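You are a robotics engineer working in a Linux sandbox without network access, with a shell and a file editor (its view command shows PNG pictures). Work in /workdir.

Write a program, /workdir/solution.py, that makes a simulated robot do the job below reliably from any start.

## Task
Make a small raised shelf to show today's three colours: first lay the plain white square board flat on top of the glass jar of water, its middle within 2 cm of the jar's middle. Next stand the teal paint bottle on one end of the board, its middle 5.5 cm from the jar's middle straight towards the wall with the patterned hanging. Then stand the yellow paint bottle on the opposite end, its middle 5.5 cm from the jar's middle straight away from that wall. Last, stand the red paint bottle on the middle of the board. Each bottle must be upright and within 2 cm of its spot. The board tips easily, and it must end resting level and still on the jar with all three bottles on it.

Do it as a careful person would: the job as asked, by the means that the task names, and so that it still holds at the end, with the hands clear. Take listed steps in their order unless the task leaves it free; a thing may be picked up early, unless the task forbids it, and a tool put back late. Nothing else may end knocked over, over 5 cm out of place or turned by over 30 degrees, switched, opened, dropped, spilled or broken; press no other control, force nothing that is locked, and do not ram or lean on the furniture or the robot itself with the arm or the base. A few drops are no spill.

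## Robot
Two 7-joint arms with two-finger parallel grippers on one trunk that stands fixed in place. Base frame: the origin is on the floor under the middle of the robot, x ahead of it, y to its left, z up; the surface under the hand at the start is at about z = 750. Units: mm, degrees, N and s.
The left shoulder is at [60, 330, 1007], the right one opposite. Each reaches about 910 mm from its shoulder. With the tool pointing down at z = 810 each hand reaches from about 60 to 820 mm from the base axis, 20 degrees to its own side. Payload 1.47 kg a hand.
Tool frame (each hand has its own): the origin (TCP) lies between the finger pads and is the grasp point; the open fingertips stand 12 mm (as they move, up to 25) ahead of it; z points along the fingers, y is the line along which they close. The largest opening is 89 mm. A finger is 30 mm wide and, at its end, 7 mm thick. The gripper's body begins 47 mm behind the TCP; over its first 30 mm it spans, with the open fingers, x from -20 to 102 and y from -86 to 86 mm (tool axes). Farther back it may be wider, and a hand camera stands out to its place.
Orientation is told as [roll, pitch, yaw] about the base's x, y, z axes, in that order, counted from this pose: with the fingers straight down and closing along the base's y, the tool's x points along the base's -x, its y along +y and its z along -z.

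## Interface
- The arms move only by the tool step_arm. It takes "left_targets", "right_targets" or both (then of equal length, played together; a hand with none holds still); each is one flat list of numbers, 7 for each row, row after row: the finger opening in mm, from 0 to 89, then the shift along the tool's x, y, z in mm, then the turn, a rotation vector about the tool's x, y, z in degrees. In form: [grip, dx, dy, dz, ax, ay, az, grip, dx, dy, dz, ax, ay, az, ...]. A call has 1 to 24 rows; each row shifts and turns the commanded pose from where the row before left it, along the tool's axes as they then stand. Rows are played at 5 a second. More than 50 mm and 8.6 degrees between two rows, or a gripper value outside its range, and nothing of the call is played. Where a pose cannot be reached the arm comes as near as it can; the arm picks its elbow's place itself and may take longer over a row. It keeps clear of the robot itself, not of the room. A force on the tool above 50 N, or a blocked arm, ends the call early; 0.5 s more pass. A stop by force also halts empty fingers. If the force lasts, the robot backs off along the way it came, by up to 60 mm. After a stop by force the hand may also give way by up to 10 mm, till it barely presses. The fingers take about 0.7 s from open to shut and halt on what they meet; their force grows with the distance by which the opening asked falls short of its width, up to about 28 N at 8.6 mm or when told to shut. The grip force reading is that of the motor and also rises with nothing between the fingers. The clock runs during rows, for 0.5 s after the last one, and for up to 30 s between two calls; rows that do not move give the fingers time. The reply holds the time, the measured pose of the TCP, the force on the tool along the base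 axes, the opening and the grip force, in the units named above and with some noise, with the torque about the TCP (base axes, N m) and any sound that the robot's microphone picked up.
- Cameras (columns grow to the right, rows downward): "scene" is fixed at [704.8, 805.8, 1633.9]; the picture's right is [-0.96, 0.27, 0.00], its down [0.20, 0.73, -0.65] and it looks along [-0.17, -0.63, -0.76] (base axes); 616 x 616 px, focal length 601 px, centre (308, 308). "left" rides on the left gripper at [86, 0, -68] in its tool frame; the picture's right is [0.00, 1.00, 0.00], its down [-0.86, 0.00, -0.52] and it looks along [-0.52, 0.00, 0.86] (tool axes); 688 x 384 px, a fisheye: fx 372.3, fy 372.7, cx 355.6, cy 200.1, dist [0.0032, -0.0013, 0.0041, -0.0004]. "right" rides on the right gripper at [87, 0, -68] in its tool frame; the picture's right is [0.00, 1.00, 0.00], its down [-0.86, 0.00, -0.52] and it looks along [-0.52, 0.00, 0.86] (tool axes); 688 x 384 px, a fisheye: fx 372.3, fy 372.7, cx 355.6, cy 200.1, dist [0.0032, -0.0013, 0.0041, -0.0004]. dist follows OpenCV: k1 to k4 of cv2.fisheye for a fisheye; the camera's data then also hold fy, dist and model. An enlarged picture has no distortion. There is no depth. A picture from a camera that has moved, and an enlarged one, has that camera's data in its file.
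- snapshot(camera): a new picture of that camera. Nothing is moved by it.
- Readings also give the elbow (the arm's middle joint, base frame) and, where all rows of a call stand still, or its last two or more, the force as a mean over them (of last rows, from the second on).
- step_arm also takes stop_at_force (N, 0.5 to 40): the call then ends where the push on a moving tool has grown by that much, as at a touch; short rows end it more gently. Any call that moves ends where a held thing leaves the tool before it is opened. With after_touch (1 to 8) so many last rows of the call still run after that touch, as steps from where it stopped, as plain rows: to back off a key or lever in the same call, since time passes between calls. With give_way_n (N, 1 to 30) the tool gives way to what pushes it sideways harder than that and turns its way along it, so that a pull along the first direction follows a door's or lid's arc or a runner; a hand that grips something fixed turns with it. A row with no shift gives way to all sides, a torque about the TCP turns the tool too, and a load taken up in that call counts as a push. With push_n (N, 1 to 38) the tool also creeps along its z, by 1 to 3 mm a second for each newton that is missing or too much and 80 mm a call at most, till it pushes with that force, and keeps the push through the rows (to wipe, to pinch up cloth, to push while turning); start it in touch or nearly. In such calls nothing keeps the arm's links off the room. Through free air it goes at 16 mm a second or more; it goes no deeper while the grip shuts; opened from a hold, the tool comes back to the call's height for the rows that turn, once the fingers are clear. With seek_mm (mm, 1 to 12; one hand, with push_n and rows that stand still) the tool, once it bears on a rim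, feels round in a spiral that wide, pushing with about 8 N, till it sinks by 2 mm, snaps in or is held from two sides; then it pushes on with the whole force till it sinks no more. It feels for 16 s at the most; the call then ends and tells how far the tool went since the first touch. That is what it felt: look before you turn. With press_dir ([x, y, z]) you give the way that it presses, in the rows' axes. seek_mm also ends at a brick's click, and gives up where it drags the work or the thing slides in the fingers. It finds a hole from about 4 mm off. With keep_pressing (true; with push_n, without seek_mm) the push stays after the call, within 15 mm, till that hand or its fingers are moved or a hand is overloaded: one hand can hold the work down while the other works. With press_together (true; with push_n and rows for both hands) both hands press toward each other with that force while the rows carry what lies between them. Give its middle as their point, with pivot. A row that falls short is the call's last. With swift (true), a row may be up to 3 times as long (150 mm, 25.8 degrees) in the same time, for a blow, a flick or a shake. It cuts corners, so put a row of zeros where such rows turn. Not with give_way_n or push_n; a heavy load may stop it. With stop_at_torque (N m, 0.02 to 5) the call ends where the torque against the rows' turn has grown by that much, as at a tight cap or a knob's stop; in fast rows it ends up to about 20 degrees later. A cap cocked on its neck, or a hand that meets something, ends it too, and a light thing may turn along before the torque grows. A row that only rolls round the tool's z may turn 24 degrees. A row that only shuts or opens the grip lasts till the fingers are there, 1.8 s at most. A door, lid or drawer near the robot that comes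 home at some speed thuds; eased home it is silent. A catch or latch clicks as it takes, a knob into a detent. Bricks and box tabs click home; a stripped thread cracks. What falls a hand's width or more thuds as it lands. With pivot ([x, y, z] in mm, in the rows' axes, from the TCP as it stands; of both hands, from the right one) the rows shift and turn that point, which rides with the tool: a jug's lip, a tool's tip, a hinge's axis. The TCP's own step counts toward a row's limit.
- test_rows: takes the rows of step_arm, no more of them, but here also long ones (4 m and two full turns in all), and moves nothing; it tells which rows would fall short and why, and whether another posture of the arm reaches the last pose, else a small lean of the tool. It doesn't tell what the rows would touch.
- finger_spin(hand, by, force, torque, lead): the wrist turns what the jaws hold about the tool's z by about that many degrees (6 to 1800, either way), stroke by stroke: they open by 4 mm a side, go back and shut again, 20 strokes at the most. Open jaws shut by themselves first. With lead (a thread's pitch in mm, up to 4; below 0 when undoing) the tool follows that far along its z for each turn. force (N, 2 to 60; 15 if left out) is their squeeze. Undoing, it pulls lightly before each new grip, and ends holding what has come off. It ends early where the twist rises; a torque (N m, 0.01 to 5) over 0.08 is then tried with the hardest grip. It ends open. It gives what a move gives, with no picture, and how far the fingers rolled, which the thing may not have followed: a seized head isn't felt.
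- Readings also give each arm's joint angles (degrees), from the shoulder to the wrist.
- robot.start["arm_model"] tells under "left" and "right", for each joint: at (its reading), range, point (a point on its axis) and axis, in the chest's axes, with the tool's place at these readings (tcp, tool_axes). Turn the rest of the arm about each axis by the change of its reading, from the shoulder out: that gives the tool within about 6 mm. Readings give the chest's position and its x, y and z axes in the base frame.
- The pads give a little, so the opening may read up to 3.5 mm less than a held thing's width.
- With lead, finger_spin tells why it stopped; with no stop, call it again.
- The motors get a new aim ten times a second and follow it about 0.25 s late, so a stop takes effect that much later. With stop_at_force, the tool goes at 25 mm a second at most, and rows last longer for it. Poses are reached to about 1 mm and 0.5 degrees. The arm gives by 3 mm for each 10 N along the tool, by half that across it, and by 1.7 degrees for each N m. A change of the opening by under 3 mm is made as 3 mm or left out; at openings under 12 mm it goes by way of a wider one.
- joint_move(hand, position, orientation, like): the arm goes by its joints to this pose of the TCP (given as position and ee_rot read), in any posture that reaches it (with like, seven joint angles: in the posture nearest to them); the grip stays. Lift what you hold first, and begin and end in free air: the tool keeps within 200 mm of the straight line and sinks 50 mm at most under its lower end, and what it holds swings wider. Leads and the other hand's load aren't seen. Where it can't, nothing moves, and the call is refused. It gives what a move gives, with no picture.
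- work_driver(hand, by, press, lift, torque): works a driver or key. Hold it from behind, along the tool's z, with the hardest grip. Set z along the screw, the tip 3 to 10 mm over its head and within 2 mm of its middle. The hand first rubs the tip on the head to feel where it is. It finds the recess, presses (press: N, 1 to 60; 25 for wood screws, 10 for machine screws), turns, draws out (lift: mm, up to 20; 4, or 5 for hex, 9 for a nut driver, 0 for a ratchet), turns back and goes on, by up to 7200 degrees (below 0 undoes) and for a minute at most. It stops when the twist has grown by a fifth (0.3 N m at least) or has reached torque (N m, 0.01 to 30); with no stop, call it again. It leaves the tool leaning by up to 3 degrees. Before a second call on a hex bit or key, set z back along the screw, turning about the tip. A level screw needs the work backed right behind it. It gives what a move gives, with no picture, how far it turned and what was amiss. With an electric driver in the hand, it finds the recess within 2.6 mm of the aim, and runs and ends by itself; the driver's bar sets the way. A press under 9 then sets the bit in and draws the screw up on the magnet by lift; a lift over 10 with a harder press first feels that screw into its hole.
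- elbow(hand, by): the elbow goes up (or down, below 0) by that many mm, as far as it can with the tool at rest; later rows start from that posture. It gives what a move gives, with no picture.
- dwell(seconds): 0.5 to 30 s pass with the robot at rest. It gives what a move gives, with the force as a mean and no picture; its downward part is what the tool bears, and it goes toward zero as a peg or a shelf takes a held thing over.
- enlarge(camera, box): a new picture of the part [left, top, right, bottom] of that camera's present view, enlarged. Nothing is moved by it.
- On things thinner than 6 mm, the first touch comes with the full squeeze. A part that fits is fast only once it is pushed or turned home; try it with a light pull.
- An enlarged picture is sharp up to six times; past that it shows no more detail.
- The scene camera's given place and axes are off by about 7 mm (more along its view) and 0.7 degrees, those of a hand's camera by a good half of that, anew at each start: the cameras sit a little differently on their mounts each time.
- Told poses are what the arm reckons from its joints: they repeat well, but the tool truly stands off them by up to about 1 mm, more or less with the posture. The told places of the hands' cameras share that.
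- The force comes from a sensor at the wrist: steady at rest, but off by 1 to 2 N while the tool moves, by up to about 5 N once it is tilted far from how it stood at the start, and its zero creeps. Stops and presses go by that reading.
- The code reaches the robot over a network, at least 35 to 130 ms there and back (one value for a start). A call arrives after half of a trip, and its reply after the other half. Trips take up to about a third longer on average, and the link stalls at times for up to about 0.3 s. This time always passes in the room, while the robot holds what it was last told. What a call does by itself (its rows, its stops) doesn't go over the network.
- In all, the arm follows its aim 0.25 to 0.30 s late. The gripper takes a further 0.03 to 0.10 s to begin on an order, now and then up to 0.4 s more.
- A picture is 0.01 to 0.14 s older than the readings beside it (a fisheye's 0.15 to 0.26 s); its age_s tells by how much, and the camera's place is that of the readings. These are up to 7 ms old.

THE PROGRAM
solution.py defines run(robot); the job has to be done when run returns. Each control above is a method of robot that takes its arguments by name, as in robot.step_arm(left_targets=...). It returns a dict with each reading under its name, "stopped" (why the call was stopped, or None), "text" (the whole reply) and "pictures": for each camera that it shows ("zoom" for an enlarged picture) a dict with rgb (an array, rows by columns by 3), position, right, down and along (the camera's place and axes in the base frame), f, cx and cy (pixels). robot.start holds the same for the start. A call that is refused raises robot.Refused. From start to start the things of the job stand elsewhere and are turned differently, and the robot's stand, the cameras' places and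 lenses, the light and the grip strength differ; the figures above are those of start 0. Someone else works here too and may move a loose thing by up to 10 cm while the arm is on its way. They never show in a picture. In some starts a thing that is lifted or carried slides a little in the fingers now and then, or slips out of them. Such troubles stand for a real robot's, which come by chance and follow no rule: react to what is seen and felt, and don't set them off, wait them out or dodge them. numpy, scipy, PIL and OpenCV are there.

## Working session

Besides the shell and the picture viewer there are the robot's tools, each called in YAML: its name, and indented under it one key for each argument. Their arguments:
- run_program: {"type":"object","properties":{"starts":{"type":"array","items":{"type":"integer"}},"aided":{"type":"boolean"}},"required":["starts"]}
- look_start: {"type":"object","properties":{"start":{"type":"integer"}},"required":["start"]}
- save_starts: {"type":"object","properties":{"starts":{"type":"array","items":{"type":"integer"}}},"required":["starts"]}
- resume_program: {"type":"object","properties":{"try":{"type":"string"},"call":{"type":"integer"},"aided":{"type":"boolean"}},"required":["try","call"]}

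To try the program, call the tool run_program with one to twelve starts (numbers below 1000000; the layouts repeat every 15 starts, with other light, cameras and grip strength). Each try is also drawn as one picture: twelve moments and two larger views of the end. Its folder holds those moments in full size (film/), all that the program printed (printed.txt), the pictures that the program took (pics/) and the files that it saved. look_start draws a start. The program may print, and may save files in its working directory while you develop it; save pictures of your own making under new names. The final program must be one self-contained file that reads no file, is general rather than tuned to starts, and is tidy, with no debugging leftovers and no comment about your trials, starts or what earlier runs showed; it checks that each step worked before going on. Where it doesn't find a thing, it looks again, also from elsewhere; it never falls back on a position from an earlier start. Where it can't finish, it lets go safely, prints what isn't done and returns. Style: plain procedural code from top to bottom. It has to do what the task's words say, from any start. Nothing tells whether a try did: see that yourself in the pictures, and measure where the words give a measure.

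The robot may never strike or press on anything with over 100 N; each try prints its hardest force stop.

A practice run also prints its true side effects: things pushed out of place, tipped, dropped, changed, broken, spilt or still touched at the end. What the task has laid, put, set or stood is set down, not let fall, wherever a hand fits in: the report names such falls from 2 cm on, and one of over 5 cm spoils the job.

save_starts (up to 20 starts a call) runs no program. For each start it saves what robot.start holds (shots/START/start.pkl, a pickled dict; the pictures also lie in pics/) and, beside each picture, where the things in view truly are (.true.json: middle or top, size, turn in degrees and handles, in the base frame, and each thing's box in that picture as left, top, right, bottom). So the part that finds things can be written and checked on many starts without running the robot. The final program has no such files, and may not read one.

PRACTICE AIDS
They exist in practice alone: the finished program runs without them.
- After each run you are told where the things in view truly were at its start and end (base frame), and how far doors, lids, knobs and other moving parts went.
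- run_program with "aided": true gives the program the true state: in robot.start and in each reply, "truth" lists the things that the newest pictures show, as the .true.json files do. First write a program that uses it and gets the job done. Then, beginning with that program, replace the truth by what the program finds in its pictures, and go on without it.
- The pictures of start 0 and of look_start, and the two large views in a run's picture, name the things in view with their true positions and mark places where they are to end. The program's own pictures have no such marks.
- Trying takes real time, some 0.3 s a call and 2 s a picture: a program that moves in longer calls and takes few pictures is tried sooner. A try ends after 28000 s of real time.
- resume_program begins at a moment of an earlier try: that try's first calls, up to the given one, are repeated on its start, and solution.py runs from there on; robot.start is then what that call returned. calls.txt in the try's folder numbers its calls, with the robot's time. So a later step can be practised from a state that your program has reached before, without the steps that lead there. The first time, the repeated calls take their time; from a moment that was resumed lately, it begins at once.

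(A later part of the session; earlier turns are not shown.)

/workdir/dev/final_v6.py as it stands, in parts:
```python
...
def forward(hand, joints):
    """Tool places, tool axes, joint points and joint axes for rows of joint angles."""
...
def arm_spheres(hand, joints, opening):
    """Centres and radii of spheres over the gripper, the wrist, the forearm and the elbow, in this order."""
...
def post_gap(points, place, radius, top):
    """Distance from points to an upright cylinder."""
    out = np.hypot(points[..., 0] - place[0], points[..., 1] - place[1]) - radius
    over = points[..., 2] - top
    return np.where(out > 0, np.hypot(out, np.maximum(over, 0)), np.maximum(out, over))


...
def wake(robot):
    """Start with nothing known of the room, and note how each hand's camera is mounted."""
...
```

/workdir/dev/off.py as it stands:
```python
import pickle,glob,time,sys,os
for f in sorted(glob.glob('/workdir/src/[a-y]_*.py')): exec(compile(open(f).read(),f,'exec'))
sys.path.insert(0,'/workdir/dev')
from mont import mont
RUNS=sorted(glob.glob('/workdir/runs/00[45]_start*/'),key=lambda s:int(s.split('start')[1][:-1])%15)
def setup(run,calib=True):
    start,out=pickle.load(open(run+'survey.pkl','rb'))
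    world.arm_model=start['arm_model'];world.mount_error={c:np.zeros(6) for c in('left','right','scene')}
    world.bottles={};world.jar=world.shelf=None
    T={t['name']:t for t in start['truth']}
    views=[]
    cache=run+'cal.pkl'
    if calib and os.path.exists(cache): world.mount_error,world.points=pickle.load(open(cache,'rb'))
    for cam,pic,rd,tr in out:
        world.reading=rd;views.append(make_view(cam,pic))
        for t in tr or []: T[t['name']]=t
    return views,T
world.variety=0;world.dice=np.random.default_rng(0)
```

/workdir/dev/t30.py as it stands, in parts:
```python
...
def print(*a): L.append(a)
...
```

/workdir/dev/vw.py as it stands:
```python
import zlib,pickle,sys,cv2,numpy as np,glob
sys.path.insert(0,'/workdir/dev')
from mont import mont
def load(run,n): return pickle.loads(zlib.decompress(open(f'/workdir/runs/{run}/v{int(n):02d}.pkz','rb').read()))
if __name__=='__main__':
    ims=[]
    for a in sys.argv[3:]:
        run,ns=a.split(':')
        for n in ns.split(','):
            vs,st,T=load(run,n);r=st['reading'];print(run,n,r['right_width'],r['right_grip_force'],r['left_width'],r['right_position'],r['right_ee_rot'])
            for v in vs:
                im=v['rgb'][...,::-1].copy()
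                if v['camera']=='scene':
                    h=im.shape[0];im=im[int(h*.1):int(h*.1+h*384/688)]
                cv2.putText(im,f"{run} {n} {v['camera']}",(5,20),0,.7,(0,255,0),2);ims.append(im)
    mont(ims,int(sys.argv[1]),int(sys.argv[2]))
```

View /workdir/dev/o.png

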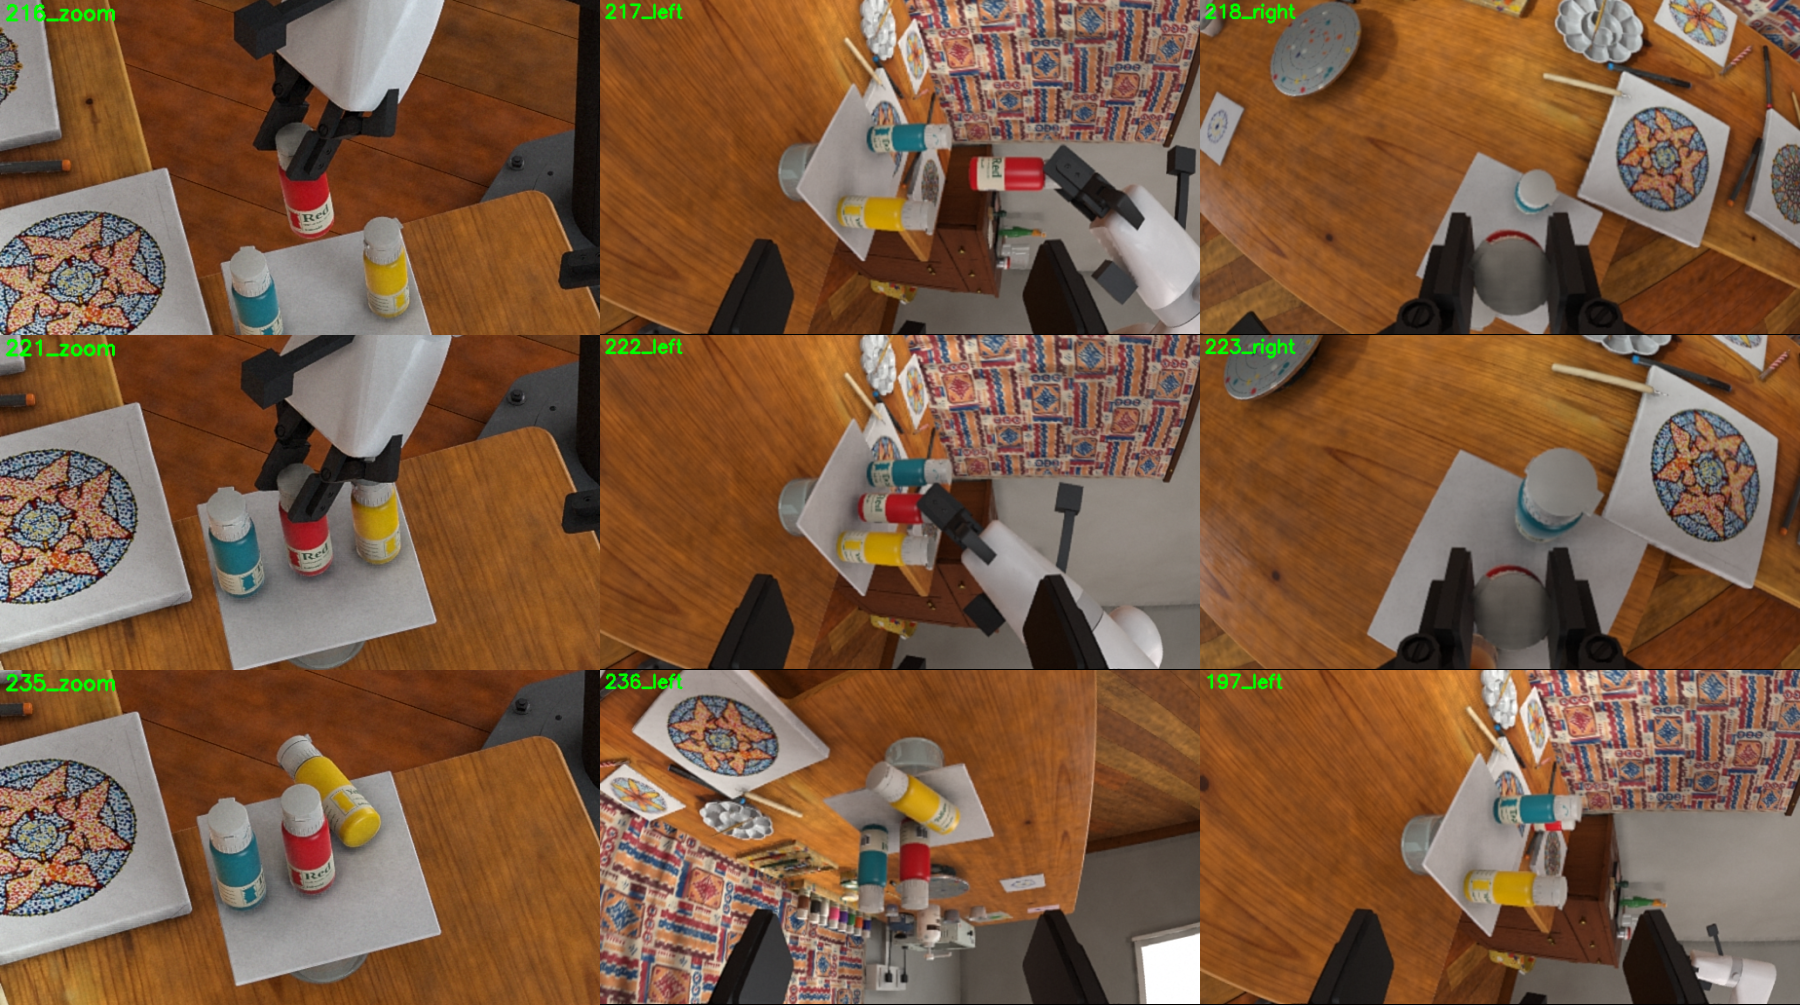

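```bash
cd /workdir && cat > solution.py <<'E'
def run(robot):
    r=robot.start
    for h in ('right','left'): print(h,r[h+'_width'],r[h+'_position'],r[h+'_ee_rot'],r[h+'_joint angles'],r[h+'_wrist_force'])
    print(r.get('stopped'))
    s=robot.snapshot(camera='scene')
    for t in s['truth']:
        if t['name'].endswith('paint bottle'): print(t['name'],t['centre'],t['tilt'])
E
```

```text
(no output)
```

resume_program:
  try: "028_start47886"
  call: 198
  aided: true

```text
start 47886: the program ran to its end; ended at 391 s after 1 calls; force stops 0; side effects: none; picture: runs/029_start47886/film.png
truly, at the start (base frame, mm): practice canvas board middle [716.0, 267.0, 752.0], turned 44.0 degrees; rinse jar middle [709.0, 7.0, 796.0], turned -135.0 degrees; teal paint bottle middle [784.0, -400.0, 793.0], turned 143.0 degrees; yellow paint bottle middle [762.0, -467.0, 793.0], turned -178.0 degrees; red paint bottle middle [688.0, -394.0, 793.0], turned 111.0 degrees; red paint flip lid middle [688.0, -394.0, 845.0], turned to -0.0 degrees (shut 0.0, open 150.0); red paint bottle cap middle [688.0, -394.0, 832.0], turned 111.0 degrees; orange-tipped pen middle [655.0, -384.0, 755.0], turned 119.0 degrees; rose window painting middle [591.0, -495.0, 758.0], turned -138.0 degrees
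truly, at the end (base frame, mm): practice canvas board middle [706.0, 8.0, 844.0], turned 42.0 degrees; rinse jar middle [709.0, 7.0, 796.0], turned -135.0 degrees; teal paint bottle middle [745.0, -30.0, 889.0], turned -171.0 degrees; yellow paint bottle middle [674.0, 46.0, 889.0], turned -159.0 degrees; red paint bottle middle [710.0, 8.0, 889.0], turned 125.0 degrees; yellow paint flip lid middle [673.0, 46.0, 942.0], turned to -0.0 degrees (shut 0.0, open 150.0); red paint flip lid middle [711.0, 8.0, 942.0], turned to 0.0 degrees (shut 0.0, open 150.0); yellow paint bottle cap middle [674.0, 46.0, 929.0], turned -159.0 degrees; red paint bottle cap middle [710.0, 8.0, 929.0], turned 125.0 degrees; teal paint flip lid middle [744.0, -30.0, 942.0], turned to -0.0 degrees (shut 0.0, open 150.0); teal paint bottle cap middle [745.0, -30.0, 929.0], turned -171.0 degrees; tool drawer middle [875.0, 228.0, 667.0], slid to 0.0 (shut 0.0, open 300.0); butterfly painting middle [732.0, -240.0, 758.0], turned -135.0 degrees; long dotting tool middle [868.0, -176.0, 764.0], turned -128.0 degrees; wheel head middle [1100.0, 202.0, 789.0], turned to -0.0 degrees (shut 0.0, open 360.0)
truly, parts that move: red paint flip lid turns from 0 (shut) to 150 (open) degrees: -0 at the start, -0 to 0.1 on the way, 0 at the end; teal paint flip lid turns from 0 (shut) to 150 (open) degrees: -0 at the start, -0 to -0 on the way, -0 at the end; yellow paint flip lid turns from 0 (shut) to 150 (open) degrees: -0 at the start, -0 to -0 on the way, -0 at the end; tool drawer slides from 0 (shut) to 300 (open) mm: 0 at the start, 0 to 0 on the way, 0 at the end; wheel head turns from 0 (shut) to 360 (open) degrees: -0 at the start, -0 to -0 on the way, -0 at the end
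right 13.7 [668.8, 20.7, 1053.3] [-0.3, 42.0, 158.8] [40.6, 29.3, -1.5, 75.3, -41.7, 59.2, 77.4] [0.6, 0.7, -0.1]
left 88.8 [705.9, 241.6, 1003.1] [70.9, 11.1, -160.5] [-5.8, 26.8, -5.4, 97.2, 82.8, 70.8, -42.0] [-1.4, 2.9, 2.4]
None
teal paint bottle [745.0, -30.0, 889.0] 0
yellow paint bottle [674.0, 46.0, 889.0] 0
red paint bottle [710.0, 8.0, 889.0] 0
```

resume_program:
  try: "028_start47886"
  call: 199
  aided: true

```text
start 47886: the program ran to its end; ended at 394 s after 1 calls; force stops 0; side effects: none; picture: runs/030_start47886/film.png
truly, at the start (base frame, mm): practice canvas board middle [716.0, 267.0, 752.0], turned 44.0 degrees; rinse jar middle [709.0, 7.0, 796.0], turned -135.0 degrees; teal paint bottle middle [784.0, -400.0, 793.0], turned 143.0 degrees; yellow paint bottle middle [762.0, -467.0, 793.0], turned -178.0 degrees; red paint bottle middle [688.0, -394.0, 793.0], turned 111.0 degrees; red paint flip lid middle [688.0, -394.0, 845.0], turned to -0.0 degrees (shut 0.0, open 150.0); red paint bottle cap middle [688.0, -394.0, 832.0], turned 111.0 degrees; orange-tipped pen middle [655.0, -384.0, 755.0], turned 119.0 degrees; rose window painting middle [591.0, -495.0, 758.0], turned -138.0 degrees
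truly, at the end (base frame, mm): practice canvas board middle [706.0, 8.0, 844.0], turned 42.0 degrees; rinse jar middle [709.0, 7.0, 796.0], turned -135.0 degrees; teal paint bottle middle [745.0, -30.0, 889.0], turned -171.0 degrees; yellow paint bottle middle [674.0, 46.0, 889.0], turned -159.0 degrees; red paint bottle middle [710.0, 8.0, 889.0], turned 125.0 degrees; yellow paint flip lid middle [673.0, 46.0, 942.0], turned to -0.0 degrees (shut 0.0, open 150.0); yellow paint bottle cap middle [674.0, 46.0, 929.0], turned -159.0 degrees; red paint flip lid middle [711.0, 8.0, 942.0], turned to 0.0 degrees (shut 0.0, open 150.0); red paint bottle cap middle [710.0, 8.0, 929.0], turned 125.0 degrees; teal paint flip lid middle [744.0, -30.0, 942.0], turned to -0.0 degrees (shut 0.0, open 150.0); teal paint bottle cap middle [745.0, -30.0, 929.0], turned -171.0 degrees; rubber stamp middle [439.0, -764.0, 913.0], turned -125.0 degrees; rose window painting middle [591.0, -495.0, 758.0], turned -138.0 degrees; wheel head middle [1100.0, 202.0, 789.0], turned to -0.0 degrees (shut 0.0, open 360.0)
truly, parts that move: red paint flip lid turns from 0 (shut) to 150 (open) degrees: -0 at the start, -0 to -0 on the way, 0 at the end; yellow paint flip lid turns from 0 (shut) to 150 (open) degrees: -0 at the start, -0 to -0 on the way, -0 at the end; teal paint flip lid turns from 0 (shut) to 150 (open) degrees: -0 at the start, -0 to -0 on the way, -0 at the end; wheel head turns from 0 (shut) to 360 (open) degrees: -0 at the start, -0 to -0 on the way, -0 at the end
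right 13.7 [349.5, -421.0, 1089.8] [-7.0, 7.3, 119.6] [22.0, -48.8, -24.3, 134.3, -21.7, 82.4, 65.1] [0.5, 0.1, 0.8]
left 88.8 [705.9, 241.3, 1003.1] [70.9, 11.1, -160.5] [-5.8, 26.8, -5.4, 97.2, 82.8, 70.8, -42.0] [-1.4, 2.6, 2.4]
None
teal paint bottle [745.0, -30.0, 889.0] 0
yellow paint bottle [674.0, 46.0, 889.0] 0
red paint bottle [710.0, 8.0, 889.0] 0
```

resume_program:
  try: "028_start47886"
  call: 200
  aided: true

```text
start 47886: the program ran to its end; ended at 397 s after 1 calls; force stops 0; side effects: none; picture: runs/031_start47886/film.png
truly, at the start (base frame, mm): practice canvas board middle [716.0, 267.0, 752.0], turned 44.0 degrees; rinse jar middle [709.0, 7.0, 796.0], turned -135.0 degrees; teal paint bottle middle [784.0, -400.0, 793.0], turned 143.0 degrees; yellow paint bottle middle [762.0, -467.0, 793.0], turned -178.0 degrees; red paint bottle middle [688.0, -394.0, 793.0], turned 111.0 degrees; red paint flip lid middle [688.0, -394.0, 845.0], turned to -0.0 degrees (shut 0.0, open 150.0); red paint bottle cap middle [688.0, -394.0, 832.0], turned 111.0 degrees; orange-tipped pen middle [655.0, -384.0, 755.0], turned 119.0 degrees; rose window painting middle [591.0, -495.0, 758.0], turned -138.0 degrees
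truly, at the end (base frame, mm): practice canvas board middle [706.0, 8.0, 844.0], turned 42.0 degrees; rinse jar middle [709.0, 7.0, 796.0], turned -135.0 degrees; teal paint bottle middle [745.0, -30.0, 889.0], turned -171.0 degrees; yellow paint bottle middle [674.0, 46.0, 889.0], turned -159.0 degrees; red paint bottle middle [710.0, 8.0, 889.0], turned 125.0 degrees; yellow paint flip lid middle [673.0, 46.0, 942.0], turned to -0.0 degrees (shut 0.0, open 150.0); yellow paint bottle cap middle [674.0, 46.0, 929.0], turned -159.0 degrees; red paint flip lid middle [711.0, 8.0, 942.0], turned to 0.0 degrees (shut 0.0, open 150.0); red paint bottle cap middle [710.0, 8.0, 929.0], turned 125.0 degrees; teal paint flip lid middle [744.0, -30.0, 942.0], turned to -0.0 degrees (shut 0.0, open 150.0); teal paint bottle cap middle [745.0, -30.0, 929.0], turned -171.0 degrees; butterfly painting middle [732.0, -240.0, 758.0], turned -135.0 degrees; rubber stamp middle [439.0, -764.0, 913.0], turned -125.0 degrees; rose window painting middle [591.0, -495.0, 758.0], turned -138.0 degrees; orange-tipped pen middle [655.0, -384.0, 755.0], turned 119.0 degrees
truly, parts that move: red paint flip lid turns from 0 (shut) to 150 (open) degrees: -0 at the start, -0 to -0 on the way, 0 at the end; yellow paint flip lid turns from 0 (shut) to 150 (open) degrees: -0 at the start, -0 to -0 on the way, -0 at the end; teal paint flip lid turns from 0 (shut) to 150 (open) degrees: -0 at the start, -0 to -0 on the way, -0 at the end; wheel head turns from 0 (shut) to 360 (open) degrees: -0 at the start, -0 to -0 on the way, -0 at the end
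right 13.7 [350.0, -420.6, 1090.0] [-6.9, 7.2, 119.7] [22.1, -48.6, -24.2, 134.2, -21.6, 82.5, 65.0] [0.4, 0.2, 0.6]
left 88.8 [511.0, -69.2, 1020.1] [-0.1, -33.9, 20.0] [55.1, 15.5, -3.6, 95.9, -35.7, 61.9, -92.9] [-0.5, -1.4, 0.6]
None
teal paint bottle [745.0, -30.0, 889.0] 0
yellow paint bottle [674.0, 46.0, 889.0] 0
red paint bottle [710.0, 8.0, 889.0] 0
```

```bash
cd /workdir && for n in 222_left 236_left 237_right; do python3 -c "
import json;d=json.load(open('runs/028_start47886/pics/$n.json'));print('$n',{k:d[k] for k in d if k in('position','along','clock','age_s')})"; done; ls runs/031_start47886/pics; cat runs/031_start47886/calls.txt | tail -5; cat dev/ov.py; python3 - <<'E'
import pickle,numpy as np,sys
src=open('/workdir/dev/final_v6.py').read();exec(src)
np.set_printoptions(precision=0,suppress=True,linewidth=200)
import glob
st=pickle.load(open(sorted(glob.glob('/workdir/shots/*/start.pkl'))[0],'rb'))
wake(SimpleNamespace(start=st))
a=np.array([-5.8, 26.8, -5.4, 97.2, 82.8, 70.8, -42.0]);b=np.array([55.1, 15.5, -3.6, 95.9, -35.7, 61.9, -92.9])
way=np.linspace(a,b,13);c,r=arm_spheres('left',way,89)
g=post_gap(c,(674,46),16.5,944)-r
for k in range(13): print(k,forward('left',way[k:k+1])[0][0],g[k].min().round(),g[k].argmin(),c[k,g[k].argmin()])
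E
```

```text
222_left {'position': [759.5, 329.9, 1040.9], 'along': [-0.1576, -0.9139, -0.374], 'age_s': 0.209}
236_left {'position': [406.6, -104.8, 1027.2], 'along': [0.8518, 0.3085, -0.4234], 'age_s': 0.228}
237_right {'position': [381.3, -491.5, 1167.8], 'along': [-0.1123, 0.4036, -0.908], 'age_s': 0.224}
236_scene.json
236_scene.png
197 389.4 s step_arm
198 391.3 s step_arm
199 393.7 s joint_move
200 397.3 s joint_move
201 397.4 s snapshot
exec(open('/workdir/dev/off.py').read())
np.set_printoptions(precision=1,suppress=True,linewidth=200)
from vw import load
import builtins
def print(*a): pass
def getv(run,n):
    vs,st,T=load(run,n);vars(world).update(st)
    if world.held: world.held=SimpleNamespace(**world.held)
    out=[]
    for v in vs:
        v=SimpleNamespace(**v);v.rgb=v.rgb.astype(np.float32);v.sight=v.sight.astype(np.float32);v.whiteness=np.log(v.rgb.min(2)+15);v.shares={};out.append(v)
    return out,T
def true_bottle(T,p):
    c=np.array(T[p]['centre'],float);return c-43*UP
def crop(v,c,draw,half=90,paint=None):
    p=pixels_of(v,c[None])[0];r=int(half*v.focal[0]/np.linalg.norm(c-v.eye));k=240/r
    M=np.array([[k,0,240-k*p[0]],[0,k,240-k*p[1]]])
    src=v.rgb*np.where(v.sight>3000,1,.6)[...,None]
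    im=cv2.warpAffine(src.astype(np.uint8),M,(480,480))[...,::-1].copy()
    if paint:
        sh=cv2.warpAffine(paint_share(v,paint),M,(480,480));cs,_=cv2.findContours((sh>.5).astype(np.uint8),cv2.RETR_LIST,cv2.CHAIN_APPROX_NONE);cv2.drawContours(im,cs,-1,(255,0,255),1)
    for (f,a),col in draw:
        for o in ((BOTTLE_RADIUS,35,72,False),(14,74,98,True),(BOTTLE_RADIUS,0,4,False)):
            for q in pixels_of(v,cylinder_outline(v,f[None],a[None],*o)[0][0]): cv2.circle(im,tuple((M@[*q,1]).round().astype(int).tolist()),1,col,-1)
    cv2.putText(im,v.camera,(5,15),0,.5,(0,255,0),1)
    return im
def crop2(v,c,boards=(),jars=(),half=130):
    p=pixels_of(v,c[None])[0];r=int(half*v.focal[0]/np.linalg.norm(c-v.eye));k=240/r
    M=np.array([[k,0,240-k*p[0]],[0,k,240-k*p[1]]])
    src=v.rgb*np.where(v.sight>3000,1,.6)[...,None]
    im=cv2.warpAffine(src.astype(np.uint8),M,(480,480))[...,::-1].copy()
    def dots(P,col):
        for q in pixels_of(v,P): cv2.circle(im,tuple((M@[*q,1]).round().astype(int).tolist()),1,col,-1)
    for b,col in boards:
        dots(np.array([b[:3]+2*UP+75*heading(b[3]+s)+a*heading(b[3]+s+90) for s in range(0,360,90) for a in np.linspace(-75,75,16)]),col)
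    for j,col in jars: dots(cylinder_outline(v,j[None],UP[None],JAR_RADIUS,1,91,True)[0][0],col)
    cv2.putText(im,v.camera,(5,15),0,.5,(0,255,0),1)
    return im
def tboard(T): return np.r_[T['board']['centre'],T['board']['yaw']]
def tjar(T): return at_height(T['jar']['centre'],750)
0 [ 706.  241. 1003.] 178.0 8 [ 696.  214. 1044.]
1 [678. 192. 984.] 120.0 8 [ 660.  161. 1019.]
2 [649. 152. 967.] 81.0 12 [ 641.  118. 1003.]
3 [621. 121. 953.] 71.0 12 [602.  85. 982.]
4 [596.  98. 942.] 54.0 4 [638. 111. 917.]
5 [575.  79. 935.] 45.0 5 [624.  90. 923.]
6 [558.  63. 932.] 39.0 16 [619.  86. 957.]
7 [546.  48. 934.] 41.0 17 [625.  56. 988.]
8 [538.  32. 941.] 63.0 2 [590.  29. 955.]
9 [532.  13. 954.] 84.0 0 [580.  -1. 950.]
10 [527. -10. 971.] 113.0 0 [570. -35. 970.]
11 [520. -37. 993.] 153.0 0 [557. -72. 994.]
12 [ 511.  -69. 1020.] 176.0 8 [ 506.  -19. 1020.]
```

resume_program:
  try: "028_start47886"
  call: 204
  aided: true

```text
start 47886: the program ran to its end; ended at 399 s after 1 calls; force stops 0; side effects: none; picture: runs/032_start47886/film.png
truly, at the start (base frame, mm): practice canvas board middle [716.0, 267.0, 752.0], turned 44.0 degrees; rinse jar middle [709.0, 7.0, 796.0], turned -135.0 degrees; teal paint bottle middle [784.0, -400.0, 793.0], turned 143.0 degrees; yellow paint bottle middle [762.0, -467.0, 793.0], turned -178.0 degrees; red paint bottle middle [688.0, -394.0, 793.0], turned 111.0 degrees; red paint flip lid middle [688.0, -394.0, 845.0], turned to -0.0 degrees (shut 0.0, open 150.0); red paint bottle cap middle [688.0, -394.0, 832.0], turned 111.0 degrees; orange-tipped pen middle [655.0, -384.0, 755.0], turned 119.0 degrees; rose window painting middle [591.0, -495.0, 758.0], turned -138.0 degrees
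truly, at the end (base frame, mm): practice canvas board middle [706.0, 8.0, 844.0], turned 42.0 degrees; rinse jar middle [709.0, 7.0, 796.0], turned -135.0 degrees; teal paint bottle middle [745.0, -30.0, 889.0], turned -171.0 degrees; yellow paint bottle middle [674.0, 46.0, 889.0], turned -159.0 degrees; red paint bottle middle [710.0, 8.0, 889.0], turned 125.0 degrees; yellow paint flip lid middle [673.0, 46.0, 942.0], turned to -0.0 degrees (shut 0.0, open 150.0); yellow paint bottle cap middle [674.0, 46.0, 929.0], turned -159.0 degrees; red paint flip lid middle [711.0, 8.0, 942.0], turned to 0.0 degrees (shut 0.0, open 150.0); red paint bottle cap middle [710.0, 8.0, 929.0], turned 125.0 degrees; teal paint flip lid middle [744.0, -30.0, 942.0], turned to -0.0 degrees (shut 0.0, open 150.0); teal paint bottle cap middle [745.0, -30.0, 929.0], turned -171.0 degrees; butterfly painting middle [732.0, -240.0, 758.0], turned -135.0 degrees; rubber stamp middle [439.0, -764.0, 913.0], turned -125.0 degrees; rose window painting middle [591.0, -495.0, 758.0], turned -138.0 degrees; orange-tipped pen middle [655.0, -384.0, 755.0], turned 119.0 degrees
truly, parts that move: red paint flip lid turns from 0 (shut) to 150 (open) degrees: -0 at the start, -0 to -0 on the way, 0 at the end; yellow paint flip lid turns from 0 (shut) to 150 (open) degrees: -0 at the start, -0 to -0 on the way, -0 at the end; teal paint flip lid turns from 0 (shut) to 150 (open) degrees: -0 at the start, -0 to -0 on the way, -0 at the end; wheel head turns from 0 (shut) to 360 (open) degrees: -0 at the start, -0 to -0 on the way, -0 at the end
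right 13.7 [350.1, -420.4, 1089.9] [-6.9, 7.3, 119.7] [22.1, -48.6, -24.2, 134.1, -21.6, 82.5, 65.0] [0.4, 0.3, 0.5]
left 88.8 [511.2, -69.1, 1019.7] [-0.1, -33.9, 20.2] [55.1, 15.6, -3.6, 95.9, -35.7, 61.9, -92.8] [-0.4, -1.1, 0.6]
None
teal paint bottle [745.0, -30.0, 889.0] 0
yellow paint bottle [674.0, 46.0, 889.0] 0
red paint bottle [710.0, 8.0, 889.0] 0
```

```bash
cd /workdir && cat > solution.py <<'E'
def run(robot):
    A=dict(position=[705.9,241.3,1003.1],orientation=[70.9,11.1,-160.5],like=[-5.8,26.8,-5.4,97.2,82.8,70.8,-42.0])
    B=dict(position=[511.0,-69.2,1020.1],orientation=[-0.1,-33.9,20.0],like=[55.1,15.5,-3.6,95.9,-35.7,61.9,-92.9])
    t=robot.start['clock']
    for k in range(6):
        r=robot.joint_move(hand='left',**(A if k%2 else B))
        s=robot.snapshot(camera='scene')
        print(k,round(r['clock']-t,2),r['left_joint angles'],r['stopped'],[(q['centre'],q['tilt']) for q in s['truth'] if q['name']=='yellow paint bottle'])
        t=r['clock']
        if k==0: print(r['text'][:260],'...',r['text'][-200:])
E
```

```text
(no output)
```

resume_program:
  try: "028_start47886"
  call: 199
  aided: true

```text
start 47886: the program ran to its end; ended at 414 s after 12 calls; force stops 0; side effects: none; picture: runs/033_start47886/film.png
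truly, at the start (base frame, mm): practice canvas board middle [716.0, 267.0, 752.0], turned 44.0 degrees; rinse jar middle [709.0, 7.0, 796.0], turned -135.0 degrees; teal paint bottle middle [784.0, -400.0, 793.0], turned 143.0 degrees; yellow paint bottle middle [762.0, -467.0, 793.0], turned -178.0 degrees; red paint bottle middle [688.0, -394.0, 793.0], turned 111.0 degrees; red paint flip lid middle [688.0, -394.0, 845.0], turned to -0.0 degrees (shut 0.0, open 150.0); red paint bottle cap middle [688.0, -394.0, 832.0], turned 111.0 degrees; orange-tipped pen middle [655.0, -384.0, 755.0], turned 119.0 degrees; rose window painting middle [591.0, -495.0, 758.0], turned -138.0 degrees
truly, at the end (base frame, mm): practice canvas board middle [706.0, 8.0, 844.0], turned 42.0 degrees; rinse jar middle [709.0, 7.0, 796.0], turned -135.0 degrees; teal paint bottle middle [745.0, -30.0, 889.0], turned -171.0 degrees; yellow paint bottle middle [674.0, 46.0, 889.0], turned -159.0 degrees; red paint bottle middle [710.0, 8.0, 889.0], turned 125.0 degrees; yellow paint flip lid middle [673.0, 46.0, 942.0], turned to -0.0 degrees (shut 0.0, open 150.0); yellow paint bottle cap middle [674.0, 46.0, 929.0], turned -159.0 degrees; red paint flip lid middle [711.0, 8.0, 942.0], turned to 0.0 degrees (shut 0.0, open 150.0); red paint bottle cap middle [710.0, 8.0, 929.0], turned 125.0 degrees; teal paint flip lid middle [744.0, -30.0, 942.0], turned to -0.0 degrees (shut 0.0, open 150.0); teal paint bottle cap middle [745.0, -30.0, 929.0], turned -171.0 degrees; rubber stamp middle [439.0, -764.0, 913.0], turned -125.0 degrees; rose window painting middle [591.0, -495.0, 758.0], turned -138.0 degrees; wheel head middle [1100.0, 202.0, 789.0], turned to -0.0 degrees (shut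 0.0, open 360.0)
truly, parts that move: red paint flip lid turns from 0 (shut) to 150 (open) degrees: -0 at the start, -0 to -0 on the way, 0 at the end; yellow paint flip lid turns from 0 (shut) to 150 (open) degrees: -0 at the start, -0 to -0 on the way, -0 at the end; teal paint flip lid turns from 0 (shut) to 150 (open) degrees: -0 at the start, -0 to -0 on the way, -0 at the end; wheel head turns from 0 (shut) to 360 (open) degrees: -0 at the start, -0 to -0 on the way, -0 at the end
0 3.3 [51.9, 15.7, 0.2, 95.6, -36.7, 62.7, -92.4] None [([674.0, 46.0, 889.0], 0)]
clock: 397.0
left_position: [510.6, -69.7, 1019.9]
left_ee_rot: [0.1, -33.9, 19.9]
left_wrist_force: [-0.6, -1.2, 0.3]
left_wrist_torque: [0.13, 0.02, 0.08]
left_width: 88.8
left_grip_force: 0.1
left_joint angles: [51.9, 15.7, 0.2, 95.6, -36.7, 62.7, -92.4]
le ... _joint angles: [22.1, -48.6, -24.2, 134.2, -21.6, 82.5, 65.0]
right_elbow: [-105.8, -420.9, 1236.9]
chest position: [-0.0, -0.1, 1007.2]
chest axes: [[1.0, 0.0, 0.0], [0.0, 1.0, 0.0], [0.0, 0.0, 1.0]]
1 3.7 [-7.6, 26.7, -3.2, 97.1, 81.9, 70.0, -41.8] None [([674.0, 46.0, 889.0], 0)]
2 3.4 [52.3, 15.6, -0.3, 95.6, -36.5, 62.4, -92.6] None [([674.0, 46.0, 889.0], 0)]
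3 3.3 [-6.6, 26.7, -4.4, 97.1, 82.3, 70.3, -41.7] None [([674.0, 46.0, 889.0], 0)]
4 3.3 [50.8, 15.6, 1.3, 95.7, -36.9, 62.5, -92.2] None [([674.0, 46.0, 889.0], 0)]
5 3.3 [-8.5, 26.6, -1.9, 97.4, 81.9, 69.5, -42.0] None [([674.0, 46.0, 889.0], 0)]
```

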